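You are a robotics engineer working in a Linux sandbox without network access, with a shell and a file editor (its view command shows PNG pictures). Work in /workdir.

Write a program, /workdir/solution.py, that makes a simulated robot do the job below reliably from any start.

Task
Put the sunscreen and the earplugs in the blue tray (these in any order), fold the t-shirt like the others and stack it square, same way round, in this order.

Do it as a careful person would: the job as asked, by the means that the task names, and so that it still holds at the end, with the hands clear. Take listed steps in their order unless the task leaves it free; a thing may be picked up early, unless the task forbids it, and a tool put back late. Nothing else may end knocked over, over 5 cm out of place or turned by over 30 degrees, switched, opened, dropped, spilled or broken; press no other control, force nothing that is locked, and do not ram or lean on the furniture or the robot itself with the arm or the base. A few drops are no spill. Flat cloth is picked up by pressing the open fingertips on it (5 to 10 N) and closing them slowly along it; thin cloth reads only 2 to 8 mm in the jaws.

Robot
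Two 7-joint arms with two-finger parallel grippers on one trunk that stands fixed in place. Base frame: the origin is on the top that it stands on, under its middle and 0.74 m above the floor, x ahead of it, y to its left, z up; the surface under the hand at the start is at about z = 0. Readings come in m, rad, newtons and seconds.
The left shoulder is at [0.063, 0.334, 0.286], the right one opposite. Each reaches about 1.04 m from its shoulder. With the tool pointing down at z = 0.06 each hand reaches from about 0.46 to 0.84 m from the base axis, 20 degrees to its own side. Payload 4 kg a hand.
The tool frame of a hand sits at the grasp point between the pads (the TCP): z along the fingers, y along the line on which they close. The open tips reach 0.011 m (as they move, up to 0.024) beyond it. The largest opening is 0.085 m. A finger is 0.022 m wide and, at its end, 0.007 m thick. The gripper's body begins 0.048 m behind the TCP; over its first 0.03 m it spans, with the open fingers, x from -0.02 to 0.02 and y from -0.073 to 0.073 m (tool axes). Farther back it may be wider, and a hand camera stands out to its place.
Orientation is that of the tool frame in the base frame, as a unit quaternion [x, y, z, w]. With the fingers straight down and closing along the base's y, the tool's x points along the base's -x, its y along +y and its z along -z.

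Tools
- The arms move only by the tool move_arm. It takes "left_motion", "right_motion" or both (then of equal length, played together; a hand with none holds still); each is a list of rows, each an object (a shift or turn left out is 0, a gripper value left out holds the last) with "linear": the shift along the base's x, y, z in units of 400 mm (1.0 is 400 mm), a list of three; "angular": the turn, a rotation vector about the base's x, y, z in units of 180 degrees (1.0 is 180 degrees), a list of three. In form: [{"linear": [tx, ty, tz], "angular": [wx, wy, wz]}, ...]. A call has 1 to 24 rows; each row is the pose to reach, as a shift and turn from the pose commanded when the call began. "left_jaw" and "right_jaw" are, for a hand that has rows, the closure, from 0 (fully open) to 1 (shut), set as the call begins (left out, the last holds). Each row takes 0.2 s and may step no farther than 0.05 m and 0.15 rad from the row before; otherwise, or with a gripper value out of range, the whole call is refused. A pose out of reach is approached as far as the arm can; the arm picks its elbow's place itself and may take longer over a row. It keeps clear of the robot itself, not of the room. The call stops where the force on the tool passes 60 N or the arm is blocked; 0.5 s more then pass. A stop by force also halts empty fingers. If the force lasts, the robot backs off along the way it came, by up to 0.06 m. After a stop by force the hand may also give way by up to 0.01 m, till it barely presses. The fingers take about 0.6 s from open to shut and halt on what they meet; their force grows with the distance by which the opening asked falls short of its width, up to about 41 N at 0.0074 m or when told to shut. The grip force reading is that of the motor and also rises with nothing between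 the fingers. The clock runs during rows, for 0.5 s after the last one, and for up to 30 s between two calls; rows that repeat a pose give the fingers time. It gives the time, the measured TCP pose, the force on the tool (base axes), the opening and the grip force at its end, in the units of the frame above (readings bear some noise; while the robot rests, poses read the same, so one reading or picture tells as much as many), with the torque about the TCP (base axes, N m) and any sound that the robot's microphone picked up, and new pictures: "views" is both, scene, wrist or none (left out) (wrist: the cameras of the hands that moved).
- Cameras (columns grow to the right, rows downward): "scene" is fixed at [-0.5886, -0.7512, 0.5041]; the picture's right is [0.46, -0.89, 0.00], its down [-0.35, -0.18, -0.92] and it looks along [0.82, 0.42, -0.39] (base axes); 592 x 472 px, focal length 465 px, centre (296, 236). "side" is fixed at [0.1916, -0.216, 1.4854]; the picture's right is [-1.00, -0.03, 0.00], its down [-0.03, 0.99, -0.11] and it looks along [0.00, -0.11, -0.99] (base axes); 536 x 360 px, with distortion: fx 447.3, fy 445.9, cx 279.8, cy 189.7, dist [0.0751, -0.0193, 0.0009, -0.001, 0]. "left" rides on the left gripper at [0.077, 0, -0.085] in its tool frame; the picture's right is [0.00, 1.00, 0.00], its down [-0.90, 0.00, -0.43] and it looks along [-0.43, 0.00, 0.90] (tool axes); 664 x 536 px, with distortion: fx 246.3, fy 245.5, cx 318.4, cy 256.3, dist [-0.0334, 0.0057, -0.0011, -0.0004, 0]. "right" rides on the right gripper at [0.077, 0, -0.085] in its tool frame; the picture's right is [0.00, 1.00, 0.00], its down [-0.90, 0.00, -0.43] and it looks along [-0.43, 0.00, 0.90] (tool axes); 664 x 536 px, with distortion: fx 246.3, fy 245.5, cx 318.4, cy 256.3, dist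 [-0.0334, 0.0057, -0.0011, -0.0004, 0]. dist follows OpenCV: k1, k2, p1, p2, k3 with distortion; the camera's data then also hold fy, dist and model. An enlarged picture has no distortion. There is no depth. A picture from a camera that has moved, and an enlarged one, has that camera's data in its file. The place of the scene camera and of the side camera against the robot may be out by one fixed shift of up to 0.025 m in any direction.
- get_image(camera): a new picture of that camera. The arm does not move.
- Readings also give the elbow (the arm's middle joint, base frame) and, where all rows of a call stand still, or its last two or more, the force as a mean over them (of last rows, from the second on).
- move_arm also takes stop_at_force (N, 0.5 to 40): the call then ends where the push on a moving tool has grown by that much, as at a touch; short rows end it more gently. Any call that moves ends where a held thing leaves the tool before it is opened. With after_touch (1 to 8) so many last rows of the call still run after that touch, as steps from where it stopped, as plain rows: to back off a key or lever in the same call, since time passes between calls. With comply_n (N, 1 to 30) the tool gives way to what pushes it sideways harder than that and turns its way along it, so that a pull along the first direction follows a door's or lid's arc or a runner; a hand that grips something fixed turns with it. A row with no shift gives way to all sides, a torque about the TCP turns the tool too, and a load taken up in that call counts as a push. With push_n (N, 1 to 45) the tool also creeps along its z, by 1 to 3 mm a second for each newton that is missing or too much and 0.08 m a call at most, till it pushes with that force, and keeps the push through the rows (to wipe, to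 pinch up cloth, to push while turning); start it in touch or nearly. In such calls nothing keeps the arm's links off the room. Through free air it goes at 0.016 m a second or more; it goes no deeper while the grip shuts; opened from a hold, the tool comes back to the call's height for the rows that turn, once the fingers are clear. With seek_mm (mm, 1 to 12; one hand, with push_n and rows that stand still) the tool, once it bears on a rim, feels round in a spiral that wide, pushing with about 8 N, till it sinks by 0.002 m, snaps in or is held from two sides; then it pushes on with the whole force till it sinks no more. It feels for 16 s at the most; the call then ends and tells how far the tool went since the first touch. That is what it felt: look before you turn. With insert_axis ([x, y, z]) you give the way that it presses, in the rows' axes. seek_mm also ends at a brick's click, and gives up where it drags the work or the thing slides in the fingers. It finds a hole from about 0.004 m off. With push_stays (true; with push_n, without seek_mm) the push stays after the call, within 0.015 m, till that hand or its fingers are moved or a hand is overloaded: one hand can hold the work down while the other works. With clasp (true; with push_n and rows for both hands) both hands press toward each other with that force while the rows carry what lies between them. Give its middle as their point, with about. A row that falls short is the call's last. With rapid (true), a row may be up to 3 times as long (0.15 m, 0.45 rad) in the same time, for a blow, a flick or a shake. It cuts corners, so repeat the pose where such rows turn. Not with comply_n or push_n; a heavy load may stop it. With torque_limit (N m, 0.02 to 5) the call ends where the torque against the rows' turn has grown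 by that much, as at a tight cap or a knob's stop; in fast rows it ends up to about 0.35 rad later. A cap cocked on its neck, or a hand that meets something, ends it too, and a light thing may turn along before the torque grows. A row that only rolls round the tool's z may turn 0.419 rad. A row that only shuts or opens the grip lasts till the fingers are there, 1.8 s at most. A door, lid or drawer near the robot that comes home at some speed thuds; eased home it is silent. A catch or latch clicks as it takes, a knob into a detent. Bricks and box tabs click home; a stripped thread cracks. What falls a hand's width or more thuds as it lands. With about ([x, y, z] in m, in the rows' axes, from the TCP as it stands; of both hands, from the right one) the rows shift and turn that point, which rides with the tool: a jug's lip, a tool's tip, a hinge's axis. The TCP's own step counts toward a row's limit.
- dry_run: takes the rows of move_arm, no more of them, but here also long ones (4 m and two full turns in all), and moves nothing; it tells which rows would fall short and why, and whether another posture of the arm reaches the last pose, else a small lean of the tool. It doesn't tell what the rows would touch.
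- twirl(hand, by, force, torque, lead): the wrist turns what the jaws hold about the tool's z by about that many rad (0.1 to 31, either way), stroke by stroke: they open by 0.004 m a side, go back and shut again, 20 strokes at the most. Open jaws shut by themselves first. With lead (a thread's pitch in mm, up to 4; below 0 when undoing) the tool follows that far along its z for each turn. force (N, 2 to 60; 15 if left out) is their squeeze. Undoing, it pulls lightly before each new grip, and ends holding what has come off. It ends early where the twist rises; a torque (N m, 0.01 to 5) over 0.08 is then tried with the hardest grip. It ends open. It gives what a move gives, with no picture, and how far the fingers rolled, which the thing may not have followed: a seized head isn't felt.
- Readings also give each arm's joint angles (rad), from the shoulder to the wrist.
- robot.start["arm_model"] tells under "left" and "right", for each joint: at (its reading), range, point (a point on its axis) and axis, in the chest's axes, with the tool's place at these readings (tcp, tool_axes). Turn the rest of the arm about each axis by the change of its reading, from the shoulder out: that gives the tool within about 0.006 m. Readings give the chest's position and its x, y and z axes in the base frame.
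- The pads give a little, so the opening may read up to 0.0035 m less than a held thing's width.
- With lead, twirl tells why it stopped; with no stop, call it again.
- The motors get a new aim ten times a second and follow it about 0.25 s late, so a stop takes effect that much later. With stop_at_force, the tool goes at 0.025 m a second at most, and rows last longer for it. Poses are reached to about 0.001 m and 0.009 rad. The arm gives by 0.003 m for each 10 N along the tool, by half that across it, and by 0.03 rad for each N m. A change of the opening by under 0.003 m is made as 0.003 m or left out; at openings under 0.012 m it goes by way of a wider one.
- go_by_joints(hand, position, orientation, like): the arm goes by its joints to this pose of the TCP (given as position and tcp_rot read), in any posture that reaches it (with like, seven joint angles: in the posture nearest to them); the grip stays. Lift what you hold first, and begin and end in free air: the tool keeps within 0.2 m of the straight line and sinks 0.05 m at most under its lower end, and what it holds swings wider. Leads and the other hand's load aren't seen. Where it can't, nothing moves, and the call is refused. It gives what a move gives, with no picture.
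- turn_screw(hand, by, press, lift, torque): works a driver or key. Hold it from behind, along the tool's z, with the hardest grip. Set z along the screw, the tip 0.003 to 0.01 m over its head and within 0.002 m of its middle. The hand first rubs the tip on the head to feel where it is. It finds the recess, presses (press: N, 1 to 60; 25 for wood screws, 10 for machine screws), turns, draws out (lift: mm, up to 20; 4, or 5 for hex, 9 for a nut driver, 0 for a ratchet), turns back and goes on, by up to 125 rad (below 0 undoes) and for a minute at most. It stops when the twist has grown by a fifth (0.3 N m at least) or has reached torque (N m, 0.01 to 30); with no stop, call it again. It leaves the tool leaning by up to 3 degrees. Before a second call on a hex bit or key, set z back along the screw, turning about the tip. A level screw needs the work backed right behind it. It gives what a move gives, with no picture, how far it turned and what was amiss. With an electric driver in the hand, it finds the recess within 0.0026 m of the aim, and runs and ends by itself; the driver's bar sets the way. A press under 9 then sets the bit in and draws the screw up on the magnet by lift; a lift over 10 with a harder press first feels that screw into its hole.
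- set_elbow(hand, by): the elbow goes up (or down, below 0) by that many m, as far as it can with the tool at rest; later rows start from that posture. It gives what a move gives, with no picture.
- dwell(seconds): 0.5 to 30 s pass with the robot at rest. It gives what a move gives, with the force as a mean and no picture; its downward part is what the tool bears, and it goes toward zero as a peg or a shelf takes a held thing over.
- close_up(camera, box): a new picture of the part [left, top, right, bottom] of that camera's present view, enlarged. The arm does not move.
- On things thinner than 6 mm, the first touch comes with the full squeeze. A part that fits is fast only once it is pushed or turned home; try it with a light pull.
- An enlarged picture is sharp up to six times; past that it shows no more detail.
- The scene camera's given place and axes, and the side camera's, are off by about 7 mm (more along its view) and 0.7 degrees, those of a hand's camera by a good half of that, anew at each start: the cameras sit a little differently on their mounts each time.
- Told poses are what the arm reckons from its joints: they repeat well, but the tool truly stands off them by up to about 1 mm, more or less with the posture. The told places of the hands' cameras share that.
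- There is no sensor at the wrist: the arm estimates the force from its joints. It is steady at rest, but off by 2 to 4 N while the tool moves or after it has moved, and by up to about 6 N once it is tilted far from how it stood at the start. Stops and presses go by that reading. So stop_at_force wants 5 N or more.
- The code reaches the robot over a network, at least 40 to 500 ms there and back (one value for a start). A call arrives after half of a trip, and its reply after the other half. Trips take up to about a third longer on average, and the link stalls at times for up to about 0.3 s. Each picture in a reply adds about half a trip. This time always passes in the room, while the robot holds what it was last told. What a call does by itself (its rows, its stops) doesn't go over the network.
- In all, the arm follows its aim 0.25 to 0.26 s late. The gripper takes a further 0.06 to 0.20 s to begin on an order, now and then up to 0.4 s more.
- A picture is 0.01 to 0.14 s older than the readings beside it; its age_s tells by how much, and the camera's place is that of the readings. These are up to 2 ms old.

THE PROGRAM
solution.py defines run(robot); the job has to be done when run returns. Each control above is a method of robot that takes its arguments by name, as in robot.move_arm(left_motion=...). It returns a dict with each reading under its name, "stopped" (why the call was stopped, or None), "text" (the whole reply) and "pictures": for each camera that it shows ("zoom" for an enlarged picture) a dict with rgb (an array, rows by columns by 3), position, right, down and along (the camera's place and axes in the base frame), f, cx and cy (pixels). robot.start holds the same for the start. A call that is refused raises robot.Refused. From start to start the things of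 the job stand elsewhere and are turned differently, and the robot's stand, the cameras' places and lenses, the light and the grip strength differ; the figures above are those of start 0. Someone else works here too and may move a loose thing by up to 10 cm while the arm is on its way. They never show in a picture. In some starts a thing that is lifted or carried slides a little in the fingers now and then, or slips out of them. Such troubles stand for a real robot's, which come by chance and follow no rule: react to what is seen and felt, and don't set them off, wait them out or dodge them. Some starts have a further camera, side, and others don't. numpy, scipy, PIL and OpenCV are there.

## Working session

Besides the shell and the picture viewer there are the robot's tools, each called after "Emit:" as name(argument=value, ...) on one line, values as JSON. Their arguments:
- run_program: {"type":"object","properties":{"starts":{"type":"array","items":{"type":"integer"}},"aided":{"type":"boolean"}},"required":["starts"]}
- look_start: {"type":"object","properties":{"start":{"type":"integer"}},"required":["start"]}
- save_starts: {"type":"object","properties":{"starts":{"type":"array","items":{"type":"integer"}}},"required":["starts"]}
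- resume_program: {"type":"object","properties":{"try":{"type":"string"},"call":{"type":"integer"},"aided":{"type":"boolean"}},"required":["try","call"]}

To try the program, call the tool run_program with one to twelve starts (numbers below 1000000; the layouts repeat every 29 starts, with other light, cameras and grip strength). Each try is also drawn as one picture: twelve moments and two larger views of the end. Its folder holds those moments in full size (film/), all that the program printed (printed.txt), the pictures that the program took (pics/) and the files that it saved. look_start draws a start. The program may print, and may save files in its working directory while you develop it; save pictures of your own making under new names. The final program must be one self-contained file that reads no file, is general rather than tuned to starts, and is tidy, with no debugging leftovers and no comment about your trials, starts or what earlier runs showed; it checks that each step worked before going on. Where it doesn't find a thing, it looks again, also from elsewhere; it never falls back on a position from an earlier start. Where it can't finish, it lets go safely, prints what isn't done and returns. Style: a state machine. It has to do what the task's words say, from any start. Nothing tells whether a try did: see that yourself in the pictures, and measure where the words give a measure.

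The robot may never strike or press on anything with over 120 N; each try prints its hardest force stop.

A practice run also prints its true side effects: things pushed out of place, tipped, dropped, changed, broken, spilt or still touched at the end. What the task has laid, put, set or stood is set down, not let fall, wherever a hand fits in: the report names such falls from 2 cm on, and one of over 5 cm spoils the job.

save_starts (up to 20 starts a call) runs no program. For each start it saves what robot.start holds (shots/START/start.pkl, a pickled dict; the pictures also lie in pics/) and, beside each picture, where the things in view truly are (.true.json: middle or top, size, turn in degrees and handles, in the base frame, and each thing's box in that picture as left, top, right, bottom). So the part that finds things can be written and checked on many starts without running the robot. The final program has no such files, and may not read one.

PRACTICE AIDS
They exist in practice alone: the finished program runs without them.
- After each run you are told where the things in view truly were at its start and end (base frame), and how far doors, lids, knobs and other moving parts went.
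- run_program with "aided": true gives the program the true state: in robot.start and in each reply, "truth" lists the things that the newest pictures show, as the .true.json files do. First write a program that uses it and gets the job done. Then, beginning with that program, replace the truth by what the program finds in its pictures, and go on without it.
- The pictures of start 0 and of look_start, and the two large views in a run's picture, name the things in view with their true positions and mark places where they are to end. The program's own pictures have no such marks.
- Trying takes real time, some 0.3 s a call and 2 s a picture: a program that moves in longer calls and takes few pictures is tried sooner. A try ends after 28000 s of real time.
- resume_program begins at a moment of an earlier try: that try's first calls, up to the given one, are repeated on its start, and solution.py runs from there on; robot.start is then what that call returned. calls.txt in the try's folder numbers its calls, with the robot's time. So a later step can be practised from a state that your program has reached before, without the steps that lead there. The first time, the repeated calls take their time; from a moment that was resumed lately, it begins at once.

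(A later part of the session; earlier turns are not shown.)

```bash
cd /workdir/dev && cat src/a_base.py
```

```text
"""Stow the sunscreen and the earplugs in the tray, fold the t-shirt and stack it on its pile."""
import itertools
import re
from collections import Counter
from dataclasses import dataclass, replace

import cv2
import numpy as np
from scipy.optimize import least_squares
from scipy.spatial.transform import Rotation as Rot

HANDS = ('left', 'right')
SIDE = {'left': 1, 'right': -1}
OTHER = {'left': 'right', 'right': 'left'}
X, Y, Z = np.eye(3)


class Trouble(Exception):
    """A step did not work out."""


class Hopeless(Trouble):
    """Trying again won't help."""


# ---------------------------------------------------------------- geometry

def vec(*values):
    return np.array(values, float)


def norm(v):
    return float(np.linalg.norm(v))


def unit(v):
    return v / max(norm(v), 1e-9)


def heading(degrees):
    """Level unit vector at this azimuth."""
    a = np.radians(degrees)
    return vec(np.cos(a), np.sin(a), 0)


def azimuth(v):
    return float(np.degrees(np.arctan2(v[1], v[0])))


def wrap(degrees):
    return (degrees + 180) % 360 - 180


def level(p, z=0.0):
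    return vec(p[0], p[1], z)


def about_z(degrees):
    return Rot.from_euler('z', degrees, degrees=True)


def down(yaw, lean=(0, 0, 0)):
    """Fingers down, camera at azimuth yaw + 180; lean is a level vector (degrees) that the tips point to."""
    return Rot.from_rotvec(np.cross(lean, Z), degrees=True) * about_z(yaw) * Rot.from_quat([0, 1, 0, 0])


def clearance(balls, capsules):
    """Least gap between balls (x, y, z, radius) and capsules (end, end, radius)."""
    a, b, radius = (np.array(part, float) for part in zip(*capsules))
    offset, axis = balls[:, None, :3] - a, b - a
    t = np.clip((offset * axis).sum(2) / np.maximum((axis * axis).sum(1), 1e-9), 0, 1)
    return float((np.linalg.norm(offset - t[..., None] * axis, axis=2) - radius - balls[:, 3:]).min())


# ---------------------------------------------------------------- the robot's build

SHOULDER = {hand: vec(0.06, 0.33 * SIDE[hand], 0.286) for hand in HANDS}
UPPER_ARM, FOREARM, WRIST = 0.4208, 0.3143, 0.3095
JOINT_LIMITS = vec(3.054, 2.199, 3.054, 2.53, 3.054, 2.042, 3.054)
FULL_OPENING = 0.0853
TRUNK = [(vec(0, 0, 0), vec(0, 0, 0.04), 0.055), (vec(-0.09, 0, 0.088), vec(0.05, 0, 0.088), 0.036),
         (vec(0, 0, 0.09), vec(-0.24, 0.03, 1.05), 0.03)]
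COLUMNS = [(level(s), s, 0.05) for s in SHOULDER.values()] + [(s, s, 0.075) for s in SHOULDER.values()]


def hand_balls(position, rot, opening=FULL_OPENING):
    """The gripper, its camera and the last link, as balls."""
    balls = [(0.086, 0, -0.103, 0.032)] + [(0, 0, -z, 0.043) for z in np.linspace(0.10, WRIST, 6)]
    for s in (1, -1):
        y = s * (opening / 2 + 0.001)
        balls += [(0, y, 0.006, 0.011), (0, y + s * 0.003, -0.015, 0.014), (0, y + s * 0.012, -0.045, 0.02),
                  (0, s * 0.03 + y / 2, -0.08, 0.024), (0.055, s * 0.025, -0.155, 0.025)]
    balls = np.array(balls)
    return np.c_[rot.apply(balls[:, :3]) + position, balls[:, 3]]


def zyz(matrix):
    return vec(np.arctan2(matrix[1, 2], matrix[0, 2]), np.arccos(np.clip(matrix[2, 2], -1, 1)),
               np.arctan2(matrix[2, 1], -matrix[2, 0]))


def posture(hand, position, rot, swivel=0.0, flip=False):
    """Joint angles and arm balls for a pose, the elbow swung outward by swivel; None if out of reach."""
    shoulder, wrist = SHOULDER[hand], position - WRIST * rot.apply(Z)
    span = norm(wrist - shoulder)
    if not 0.26 < span < 0.715:
        return None
    along = (wrist - shoulder) / span
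    up = Rot.from_rotvec(-SIDE[hand] * swivel * along, degrees=True).apply(unit(Z - along * along[2]))
    foot = (span ** 2 + UPPER_ARM ** 2 - FOREARM ** 2) / (2 * span)
    elbow = shoulder + foot * along + np.sqrt(UPPER_ARM ** 2 - foot ** 2) * up
    upper, fore = unit(elbow - shoulder), unit(wrist - elbow)
    hinge = unit(np.cross(upper, fore))
    first = zyz(np.c_[np.cross(hinge, upper), hinge, upper])
    last = zyz(np.c_[np.cross(hinge, fore), hinge, fore].T @ (rot * about_z(180)).as_matrix())
    if abs(first[2]) > np.pi / 2:
        first = first * (1, -1, 1) + (np.pi, 0, np.pi)
    if flip:
        last = last * (1, -1, 1) + (np.pi, 0, np.pi)
    s = SIDE[hand]
    joints = np.r_[first, np.arccos(upper @ fore), last] * (-s, 1, s, 1, s, 1, s)
    links = np.r_[np.linspace(shoulder, elbow, 7)[3:], np.linspace(elbow, wrist, 6)[1:]]
    return (joints + np.pi) % (2 * np.pi) - np.pi, np.c_[links, np.full(len(links), 0.05)]


def reach(hand, position, yaw, lean=(0, 0, 0)):
    """The pose asked for, leaning further outward or inward only as far as the arm demands."""
    position = vec(*position)
    outward = unit(level(position - SHOULDER[hand]))
    for extra in sorted(range(-40, 80), key=abs):
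        rot = down(yaw, lean + extra * outward)
        found = posture(hand, position, rot)
        if found and abs(found[0][5]) < 1.86:
            return position, rot
    return position, down(yaw, lean)


# ---------------------------------------------------------------- moving

class Rig:
    """The two arms. A stage is a dict: hand -> (position, rotation)."""

    def __init__(self, robot):
        self.robot, self.aim = robot, {}
        self.take(robot.start, HANDS)

    def take(self, reply, hands=()):
        """Keep a reply; the hands named aim anew at where they stand."""
        self.reply = reply
        for hand in hands:
            self.aim[hand] = self.pose(hand)
        trace(self)  #D

    def pose(self, hand):
        return vec(*self.reply[hand + '_position']), Rot.from_quat(self.reply[hand + '_tcp_rot'])

    def opening(self, hand):
        return self.reply[hand + '_opening']

    def push(self, hand):
        """The force that seems to push the hand back along its fingers."""
        return -float(vec(*self.reply[hand + '_contact_force']) @ self.pose(hand)[1].apply(Z))

    def links(self, hand):
        """The arm as it stands, as capsules."""
        position, rot = self.pose(hand)
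        chain = [SHOULDER[hand], vec(*self.reply[hand + '_elbow']), position - WRIST * rot.apply(Z), position]
        return [(a, b, r) for a, b, r in zip(chain, chain[1:], (0.055, 0.05, 0.09))]

    def motions(self, stages):
        return {hand + '_motion': [{'linear': ((s[hand][0] - self.aim[hand][0]) / 0.4).tolist(),
                                    'angular': ((s[hand][1] * self.aim[hand][1].inv()).as_rotvec() / np.pi).tolist()}
                                   for s in stages] for hand in stages[0]}

    def split(self, stages, step, turn):
        """Rows of at most this step and turn that pass through the stages."""
        rows, last = [], self.aim
        for stage in stages:
            legs = {h: (stage[h][0] - last[h][0], (stage[h][1] * last[h][1].inv()).as_rotvec()) for h in stage}
            count = max(1, *(int(np.ceil(max(norm(d) / step, norm(w) / turn) - 1e-3)) for d, w in legs.values()))
            rows += [{h: (last[h][0] + d * k, Rot.from_rotvec(w * k) * last[h][1]) for h, (d, w) in legs.items()}
                     for k in np.arange(1, count + 1) / count]
            last = stage
        return rows

    def play(self, rows, opening=None, **options):
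        """One call; true if it ran to its end."""
        jaws = {hand + '_jaw': float(np.clip(1 - width / FULL_OPENING, 0, 1)) for hand, width in (opening or {}).items()}
        self.take(self.robot.move_arm(**self.motions(rows), **jaws, **options))
        done = not self.reply['stopped'] and 'out of reach' not in self.reply['text']
        for hand, pose in rows[-1].items():
            astray = norm(self.pose(hand)[0] - pose[0]) > 0.012
            self.aim[hand] = pose if done and not astray and 'push_n' not in options else self.pose(hand)
        return done

    def move(self, *stages, step=0.048, turn=0.145, opening=None, shortfalls=0, **options):
        """Go through the stages on straight lines, passing over so many rows out of reach; true if it got there."""
        while stages:
            rows = self.split(stages, step, turn)
            count = len(rows) if len(rows) <= 24 else min(24, (len(rows) + 1) // 2)
            if not self.play(rows[:count], opening, **options):
                short = re.search(r'out of reach.*?row (\d+)', self.reply['text'])
                if self.reply['stopped'] or not (short and shortfalls):
                    return False
                count, shortfalls = int(short.group(1)) + 1, shortfalls - 1
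            stages, opening = rows[count:], None
        return True

    def go(self, *stages, **options):
        if not self.move(*stages, **options):
            raise Trouble('a move ended early: %s' % (self.reply['stopped'] or 'out of reach'))

    def stay(self, hands, rows=1, **options):
        return self.play([{hand: self.aim[hand] for hand in hands}] * rows, **options)

    def shifted(self, hands, by):
        return {hand: (self.aim[hand][0] + by, self.aim[hand][1]) for hand in hands}

    def can_reach(self, *stages):
        try:
            text = self.robot.dry_run(**self.motions(stages))['text']
        except self.robot.Refused:
            return False
        note('dry', text[:300])  #D
        return 'every row is in reach' in text

    def swing(self, hand, pose, joints=None):
        """Go by the joints, into a known posture; true if the arm got there."""
        if joints is None:
            joints = posture(hand, *pose)[0]
        try:
            reply = self.robot.go_by_joints(hand=hand, position=pose[0].tolist(),
                                            orientation=pose[1].as_quat().tolist(), like=joints.tolist())
        except self.robot.Refused as why:  #D
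            note('refused', why); return False  #D
        except self.robot.Refused:
            return False
        self.take(reply, [hand])
        note('like', np.round(joints, 2), 'got', reply[hand + '_joint angles'])  #D
        return not reply['stopped'] and norm(self.pose(hand)[0] - pose[0]) < 0.01

    def picture(self, hand):
        reply = self.robot.get_image(camera=hand)
        saw(reply)  #D
        return reply['pictures'][hand]
```

```bash
cd /workdir/dev && cat src/d_job.py
```

```text
# ---------------------------------------------------------------- the job

# Places to look from, for the left hand and the right one: x, y, z, yaw.
TOUR = [((0.45, 0.62, 0.42, 180), (0.45, -0.58, 0.42, 180)),
        ((0.45, 0.22, 0.42, 180), (0.45, -0.18, 0.42, 180)),
        ((0.27, 0.15, 0.32, 125), (0.27, -0.15, 0.32, 235)),
        ((0.36, 0.40, 0.38, 230), (0.27, -0.58, 0.34, 150))]
SECOND_TOUR = [((0.30, 0.68, 0.36, 215), (0.25, -0.80, 0.36, 130)),
               ((0.55, 0.45, 0.38, 180), (0.55, -0.62, 0.38, 180)),
               ((0.55, 0.10, 0.38, 160), (0.45, -0.35, 0.30, 180)),
               ((0.25, 0.04, 0.30, 165), (0.33, -0.45, 0.30, 205))]
PARKED = {'left': (vec(0.40, 0.66, 0.35), down(200)), 'right': (vec(0.25, -0.78, 0.35), down(130))}
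LOOK = 0.42
TRAY_SPOTS = {'sunscreen': (-0.055, -0.02), 'earplugs': (0.055, 0.0)}

FOLD_FROM_HEM_CORNER, FOLD_FROM_MIDDLE, FOLD_LINE = 0.097, 0.143, 0.636
# Laying the hanging shirt in a zigzag: how far the hands are short of where they let go, and their height.
ZIGZAG_OUT = ((0.055, 0.53), (0.055, 0.53), (0.055, 0.51), (0.175, 0.40), (0.30, 0.315))
ZIGZAG_BACK = ((0.215, 0.25), (0.095, 0.13), (0.0, 0.033))
BOTH_HANDS_REACH = 0.51
V = dict(span=0.16, cut=0.37, op=0.06, force=8, spread=13, start=0.025, hem=0.027, sh=0.026, sop=0.048, sforce=6, syaw=10, bx=0.30, items=1)  #D


class Job:
    """A state machine: each state is a method that returns the next one."""

    def __init__(self, robot):
        self.rig = Rig(robot)
        self.tries = Counter()
        self.holding = set()
        self.items = dict.fromkeys(TRAY_SPOTS)
        self.mounts = self.tray = self.cloth = self.pile = self.pile_home = self.pattern = self.strip = None
        self.shirt_step = self.fold_sides
        self.flaws = ['the t-shirt is not folded and stacked']

    def count(self, step, most):
        self.tries[step] += 1
        if self.tries[step] > most:
            raise Hopeless('%s did not work in %d tries' % (step, most))

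    # ------------------------------------------------------------ looking

    def settle(self, stage):
        """Bring the hands to a stage with the elbows up and the wrists unwound."""
        waiting = list(stage)
        for hand in waiting * 2:
            if hand in waiting and self.rig.swing(hand, stage[hand]):
                waiting.remove(hand)
        for hand in waiting:
            self.rig.go({hand: stage[hand]})

    def view(self, hand):
        return View(hand, self.rig.picture(hand), self.mounts[hand] if self.mounts else np.zeros(6))

    def look(self, settle=False, **places):
        """Pictures from straight above these places."""
        stage = {hand: reach(hand, level(place, LOOK) - X * 0.03, 180) for hand, place in places.items()}
        if settle:
            self.settle(stage)
        self.rig.go(stage, opening=dict.fromkeys(stage, FULL_OPENING))
        return [self.view(hand) for hand in stage]

    def tour(self, stops):
        stages = [{hand: reach(hand, s[:3], s[3]) for hand, s in zip(HANDS, pair)} for pair in stops]
        self.settle(stages[0])
        views = []
        for stage in stages:
            self.rig.go(stage, opening=dict.fromkeys(HANDS, FULL_OPENING))
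            views += [self.view(hand) for hand in HANDS]
        return views

    def unstowed(self):
        return [name for name, item in self.items.items()
                if item is None or self.tray is None or self.tray.room(item.centre) < item.kind.radius - 0.005]

    def survey(self):
        """Find everything on the table and choose the next step."""
        views = []
        for stops in (TOUR, SECOND_TOUR):
            views += self.tour(stops)
            self.mounts = self.mounts or calibrate(views)
            self.tray, self.pile = find_tray(views), self.pile or find_pile(views)
            sunscreen = find_item(SUNSCREEN, views)
            self.items = {'sunscreen': sunscreen, 'earplugs': find_item(EARPLUGS, views, sunscreen)}
            missing = [name for name, thing in dict(self.items, tray=self.tray, pile=self.pile).items() if thing is None]
            if V.pop('second', 0): continue  #D
            if not missing:
                self.cloth = loose_cloth(views, self.pile)[::20]
                note(self.tray, self.pile, self.items)  #D
                variants(self, V)  #D
                if not V['items']: return self.shirt_step  #D
                return self.stow if self.unstowed() else self.shirt_step
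        raise Trouble('not found: ' + ', '.join(missing))

    # ------------------------------------------------------------ the things for the tray

    def hover_to_stow(self, item):
        """Bring a hand over the item; gives the hand, its approach, its carry and its way into the tray."""
        rig, wish = self.rig, self.tray.point(*TRAY_SPOTS[item.kind.name])
        others = [other.capsule() for other in self.items.values() if other is not item]
        for hand in ('right', 'left'):
            self.settle({OTHER[hand]: PARKED[OTHER[hand]]})
            obstacles = TRUNK + COLUMNS + others + rig.links(OTHER[hand])
            for _, grip, joints in grasps(hand, item, obstacles + self.tray.rim())[:10]:
                spots = places(hand, item, grip[-1], self.tray, wish, obstacles)
                descent = [{hand: pose} for pose in grip[1:]]
                if not (spots and rig.swing(hand, grip[0], joints) and rig.can_reach(*descent)):
                    continue
                for _, turn, place, _ in spots[:30:3]:
                    for carry in carries(hand, item, grip[-1], place[-1], turn, obstacles, self.tray, self.cloth)[:2]:
                        if rig.can_reach(*descent, *carry, {hand: place[-1]}, {hand: place[1]}):
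                            return hand, grip, carry, place
        raise Trouble('no way to bring the %s to the tray' % item.kind.name)

    def still_there(self, hand, item):
        views = [self.view(hand)]
        found = refined(rated(replace(item), views), views)
        note('still', round(found.score, 2), found.centre - item.centre)  #D
        return found.score > 0.4 and norm(found.centre - item.centre) < 0.012

    def stow(self):
        rig, name = self.rig, self.unstowed()[0]
        self.count('stowing the ' + name, 6)
        item = self.items[name]
        hand, (hover, short, grip), carry, (above, beside, place) = self.hover_to_stow(item)
        arrived = (rig.move({hand: short}) and self.still_there(hand, item)
                   and rig.move({hand: ((short[0] + grip[0]) / 2, grip[1])}, stop_at_force=10) and self.still_there(hand, item)
                   and rig.move({hand: grip}, stop_at_force=10) and self.still_there(hand, item))
        if arrived:
            rig.stay([hand], opening={hand: 0.0})
        if not arrived or abs(rig.opening(hand) - 2 * item.kind.radius) > 0.012:
            print('missed', name, arrived, rig.opening(hand))  #D
            rig.stay([hand], opening={hand: FULL_OPENING})
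            rig.move({hand: short}, {hand: hover}, step=0.03)
            return self.survey
        self.holding = {hand}
        rig.go(*carry, step=0.04)
        rig.go({hand: (place[0] + Z * 0.025, place[1])}, step=0.025)
        self.set_down(hand, place[0][2] - 0.008)
        rig.move({hand: beside}, {hand: above}, step=0.03)
        return self.survey

    def set_down(self, hand, lowest):
        """Lower what the hand holds till it rests, and loosen the fingers."""
        rig = self.rig
        point, rot = rig.aim[hand]
        for force in (6, 10):
            rig.move({hand: (level(point, lowest), rot)}, stop_at_force=force)
            if rig.pose(hand)[0][2] < lowest + 0.016:
                break
        rig.stay([hand], opening={hand: rig.opening(hand) + 0.018})
        self.holding.discard(hand)

    # ------------------------------------------------------------ folding

    def pinch(self, hand, point, hold, opening, force):
        """Press the open fingertips on the cloth at the point and close them, till they have a good hold."""
        rig = self.rig
        for more in (0, 1, 2):
            rig.go({hand: reach(hand, point + Z * 0.1, *hold)}, opening={hand: opening + 0.006 * more})
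            rig.go({hand: reach(hand, point + Z * 0.036, *hold)})
            push = force + 1.5 * more + float(np.clip(rig.push(hand), 0, 5))
            rig.stay([hand], 6, push_n=push)
            self.holding.add(hand)
            rig.stay([hand], push_n=push, opening={hand: 0.0})
            print('pinch', hand, round(push, 1), round(rig.opening(hand) * 1000, 1))  #D
            if rig.opening(hand) > 0.0028:
                return
            rig.stay([hand], opening={hand: opening})
        raise Trouble('the fingers caught no cloth')

    def carry_cloth(self, *stages, **options):
        self.rig.go(*stages, shortfalls=10, **options)
        if min(self.rig.opening(hand) for hand in self.holding) < 0.001:
            raise Trouble('the cloth slipped out of the fingers')

    def let_go(self):
        print('held', [round(self.rig.opening(hand) * 1000, 1) for hand in HANDS])  #D
        self.rig.stay(HANDS, opening=dict.fromkeys(HANDS, 0.053))
        self.holding.clear()
        self.rig.go(self.rig.shifted(HANDS, Z * 0.1), step=0.04)

    def spread_shirt(self):
        middle, views = self.cloth[:, 1].mean() if len(self.cloth) else 0.0, []
        for x, left, right in ((0.33, 0.2, -0.12), (0.53, 0.15, -0.2), (0.42, 0.28, -0.05), (0.42, 0.05, -0.28)):
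            views += self.look(not views, left=vec(x, middle + left), right=vec(x, middle + right))
            shirt = find_shirt(views, self.pile) if len(views) > 2 else None
            if shirt:
                return shirt
        raise Hopeless('the t-shirt does not lie spread out')

    def fold_sides(self):
        """Lift the shirt by its right fold line and lay it in a zigzag, so that both sides end up under it."""
        self.count('folding the sides', 3)
        rig, shirt = self.rig, self.spread_shirt()
        hem = shirt.inside_edge(shirt.corner + FOLD_FROM_HEM_CORNER * shirt.across, shirt.hemward, V['hem'])
        shoulder = shirt.inside_edge(shirt.collar - FOLD_FROM_MIDDLE * shirt.across, -shirt.hemward, V['sh'])
        note('hem', hem, 'shoulder', shoulder)  #D
        way = 1 if hem[1] > -0.28 else -1
        hem_hand, shoulder_hand = HANDS[::way]
        yaw = azimuth(shirt.hemward) + 180
        holds = {hem_hand: level_pinch(hem_hand, hem, yaw, 0.6),
                 shoulder_hand: level_pinch(shoulder_hand, shoulder, yaw + V['syaw'], 0.6)}
        note(holds)  #D

        self.settle({hem_hand: PARKED[hem_hand]})
        rig.go({shoulder_hand: reach(shoulder_hand, shoulder + Z * 0.2, *holds[shoulder_hand])})
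        self.pinch(shoulder_hand, shoulder, holds[shoulder_hand], V['sop'], V['sforce'])
        if way < 0:
            shoulder = shoulder + vec(0.02, 0.06, 0)
            holds[shoulder_hand] = holds[shoulder_hand][0], 20 * heading(-130)
            self.carry_cloth({shoulder_hand: reach(shoulder_hand, shoulder + Z * 0.07, *holds[shoulder_hand])}, step=0.03)
        rig.go({hem_hand: reach(hem_hand, hem + Z * 0.24, *holds[hem_hand])})
        self.pinch(hem_hand, hem, holds[hem_hand], 0.052, 5)

        if way > 0:
            release = vec(0.605, self.tray.centre[1] + self.tray.width / 2 + 0.365, 0)
        else:
            release = vec(V['bx'], min(p[1] for p, _, _ in self.pile.rim()) - 0.375, 0)
        direction = azimuth(hem - shoulder)

        def line(middle, length, turned, lean=0.0):
            turn = (90 * way - direction) * turned
            ends = {hem_hand: 1, shoulder_hand: -1}
            return {hand: reach(hand, middle + ends[hand] * heading(direction + turn) * length / 2,
                                holds[hand][0] + turn, holds[hand][1] * (1 - turned) + lean * X) for hand in HANDS}

        def zigzag(points):
            return [line(release + vec(-way * short, 0, z), FOLD_LINE, 1, np.interp(z, (0.315, 0.51), (0, 25)))
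                    for short, z in points]

        start, gap, hang = (hem + shoulder) / 2, norm(hem - shoulder), release - X * way * ZIGZAG_OUT[0][0]
        self.carry_cloth(line(start + Z * 0.12, gap + 0.03, 0), line((start + hang) / 2 + Z * 0.35, gap + 0.08, 0.3),
                         line(0.2 * start + 0.8 * hang + Z * 0.52, 0.56, 0.62, 15), line(hang + Z * 0.54, 0.62, 1, 25))
        self.carry_cloth(*zigzag(ZIGZAG_OUT), step=0.03)
        self.carry_cloth(*zigzag(ZIGZAG_BACK), step=0.025)
        self.let_go()
        self.strip = Strip(release - way * vec(0.135, 0.35, 0), way * Y, 0.69, 0.27)
        self.shirt_step = self.check_strip
        return self.check_strip

    def measure_strip(self, settle):
        middle, views = self.strip.collar + self.strip.hemward * 0.35, []
        for shift in (0 * X, -0.08 * X, 0.05 * X):
            views += self.look(settle, left=middle + shift + Y * 0.2, right=middle + shift - Y * 0.2)
            strip = find_strip(views, self.pile, self.strip.hemward)
            if strip:
                return strip
        raise Hopeless('the t-shirt does not lie in a strip')

    def check_strip(self):
        self.strip = self.measure_strip(False)
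        print('strip', np.round([self.strip.length, self.strip.width], 3))  #D
        if not (0.62 < self.strip.length < 0.76 and 0.22 < self.strip.width < 0.34):
            raise Hopeless('the sides of the t-shirt are not folded in')
        self.shirt_step = self.fetch_pile
        return self.fetch_pile

    # ------------------------------------------------------------ stacking

    def over_pile(self, expected):
        """The height of the cloth there, and a picture from straight above it."""
        views = [view for across in (-0.1, 0.1, 0.0) for view in self.look(left=expected.point(0, across))]
        return cloth_level(views, GRID[::3, ::3][expected.room(GRID[::3, ::3]) > 0.02]), views[-1]

    def locate_pile(self, expected):
        for shift in (0.0, 0.1, -0.1):
            guess = replace(expected, centre=expected.point(0, shift))
            found = track(self.look(left=guess.centre)[0], self.pattern, guess)
            if found:
                return found
        raise Trouble('the pile is not where it should be')

    def push_pile(self, goal):
        """Slide the pile to the goal with the left hand's two open fingers against its side."""
        rig, pile = self.rig, self.pile
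        shift, turn = level(goal.centre - pile.centre), wrap(goal.yaw - pile.yaw)
        side = -np.sign(shift[1])
        along, across = about_z(-pile.yaw - turn / 2).apply(shift)[:2]
        contact = side * pile.width / 2 * np.clip(along / across, -0.6, 0.6)

        def stage(k, back, z):
            moved = replace(pile, centre=pile.centre + shift * k, yaw=pile.yaw + turn * k)
            at = moved.point(contact, side * (pile.width / 2 + 0.014 + back), z)
            return {'left': reach('left', at, moved.yaw + 180 + 90 * side, -side * 22 * heading(moved.yaw + 90))}

        rig.go(stage(0, 0.06, 0.25), stage(0, 0.04, 0.06), opening={'left': FULL_OPENING})
        rig.go(stage(0, 0.03, 0.02), stop_at_force=15)
        rig.go(*[stage(k, 0, 0.02) for k in (0, 0.5, 1)], step=0.012)
        rig.go(stage(1, 0.035, 0.025), stage(1, 0.07, 0.2))
        self.pile = self.locate_pile(replace(pile, centre=goal.centre, yaw=goal.yaw))
        print('pushed', np.round(self.pile.centre - goal.centre, 3), round(self.pile.yaw - goal.yaw, 1))  #D

    def fetch_pile(self):
        """Measure the pile, and slide it nearer if the right hand can't reach it."""
        self.count('reaching the pile', 4)
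        if self.pile_home is None:
            top, view = self.over_pile(self.pile)
            self.pile = self.pile_home = folded_at([view], self.pile, top) or self.pile
            self.pattern = pattern_on(view, self.pile, 0.012)
            note('pile', self.pile)  #D
        else:
            self.pile = self.locate_pile(self.pile)
        if self.pile.centre[1] < BOTH_HANDS_REACH + 0.025:
            return self.stack
        goal = vec(np.clip(self.pile.centre[0], 0.40, 0.43), BOTH_HANDS_REACH, 0)
        self.push_pile(replace(self.pile, centre=goal, yaw=0.0))
        return self.stack if self.pile.centre[1] < BOTH_HANDS_REACH + 0.025 else self.fetch_pile

    def stack(self):
        """Lift the strip by its middle, so that it hangs double, and lay it on the pile collar first."""
        self.count('stacking', 3)
        rig, pile, strip = self.rig, self.pile, self.measure_strip(True)
        middle, span = strip.collar + strip.hemward * V['cut'], V['span']
        far, near = HANDS[::-1] if strip.hemward[1] > 0 else HANDS
        outward = SIDE[far] * np.cross(Z, strip.hemward)
        yaw, turn = azimuth(outward) + 180, wrap(pile.yaw - azimuth(strip.hemward))
        far_hold = level_pinch(far, middle + outward * span / 2, yaw, 2.0)
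        note('middle', middle, yaw, far_hold, turn)  #D

        def line(centre, turned, gap=span):
            stage = {}
            for hand, side, first_yaw in ((far, 1, far_hold[0]), (near, -1, yaw)):
                way = side * about_z(turn * turned).apply(outward)
                point, now = centre + way * gap / 2, first_yaw + (yaw + turn - first_yaw) * turned
                stage[hand] = reach(hand, point, max(now, azimuth(point - SHOULDER[hand]) + 25), -V['spread'] * way)
            return stage

        self.settle({near: PARKED[near]})
        rig.go({far: reach(far, middle + outward * span / 2 + Z * 0.2, *far_hold)})
        self.pinch(far, middle + outward * span / 2, far_hold, V['op'], V['force'])
        self.carry_cloth({far: line(middle + Z * 0.04, 0)[far]}, turn=0.1)
        rig.go({near: line(middle + Z * 0.24, 0, span + 0.16)[near]})
        self.pinch(near, middle - outward * span / 2, (yaw, V['spread'] * outward), V['op'], V['force'])

        end = pile.point(pile.length / 2 - 0.02, 0, pile.top)
        ahead = heading(pile.yaw)
        start = end - ahead * (0.35 + V['start'])
        high = pile.top + 0.425
        self.carry_cloth(line(middle + Z * 0.15, 0), line(middle + Z * high, 0), step=0.04)
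        self.carry_cloth(*[line(level(middle + (start - middle) * k, high), turned)
                           for k, turned in ((0.3, 0.4), (0.65, 0.8), (1, 1))], step=0.03, turn=0.1)
        self.carry_cloth(line(start + Z * 0.40, 1), line(start + Z * 0.385, 1),
                         *[line(end - ahead * short + Z * z, 1) for short, z in ((0.19, 0.2), (0.06, 0.08), (0, 0.04))], step=0.03)
        self.let_go()
        self.shirt_step = self.check_stack
        rig.move(line(level(end, 0.27) - ahead * 0.05, 1, 0.4))
        self.settle({'right': reach('right', vec(0.45, -0.35, LOOK), 180), 'left': reach('left', level(pile.centre, LOOK), 180)})
        return self.check_stack

    def check_stack(self):
        pile = self.pile
        top, view = self.over_pile(pile)
        shirt, outline = track(view, self.pattern, replace(pile, top=top)), folded_at([view], pile, top)
        keep(self, view, top)  #D
        print('stack', shirt and (np.round(pile.local(shirt.centre), 3), round(shirt.yaw - pile.yaw, 1)), np.round([outline.length, outline.width, top], 3))  #D
        self.flaws = []
        self.shirt_step = self.return_pile
        return self.return_pile

    def return_pile(self):
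        self.count('putting the pile back', 4)
        if norm(self.pile.centre - self.pile_home.centre) > 0.03:
            self.push_pile(self.pile_home)
            return self.return_pile
        self.shirt_step = None
        return None if not V['items'] else self.survey  #D
        return self.survey

    # ------------------------------------------------------------ when something goes wrong

    def free_hands(self):
        """Set down whatever is held and raise the hands."""
        rig = self.rig
        rig.take(rig.reply, HANDS)
        for hand in sorted(self.holding):
            if rig.opening(hand) > 0.001:
                self.set_down(hand, 0.03 if rig.opening(hand) > 0.02 else 0.06)
        self.holding.clear()
        rig.stay(HANDS, opening={hand: max(rig.opening(hand), 0.05) for hand in HANDS})
        for hand in HANDS:
            point, rot = rig.aim[hand]
            back = point - 0.06 * rot.apply(Z)
            if point[2] < HOVER:
                rig.move({hand: (back, rot)}, {hand: (level(back, max(back[2], HOVER)), rot)}, step=0.03)

    def recover(self, why):
        print('Trouble: %s.' % why)
        note('TROUBLE', why)  #D
        self.tries['recovering'] += 1
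        try:
            self.free_hands()
        except self.rig.robot.Refused as refusal:
            print('Trouble: %s.' % refusal)
        return None if isinstance(why, Hopeless) or self.tries['recovering'] > 6 else self.survey

    def report(self):
        left = ['the %s is not in the tray' % name for name in self.unstowed()] + self.flaws
        if self.pile_home and norm(self.pile.centre - self.pile_home.centre) > 0.05:
            left.append('the pile is not back in its place')
        print('Not done: %s.' % '; '.join(left) if left else 'Done.')


def run(robot):
    job = Job(robot)
    state = job.survey
    while state:
        note('STATE', state.__name__)  #D
        try:
            state = state()
        except (Trouble, robot.Refused) as why:
            state = job.recover(why)
    job.report()
```

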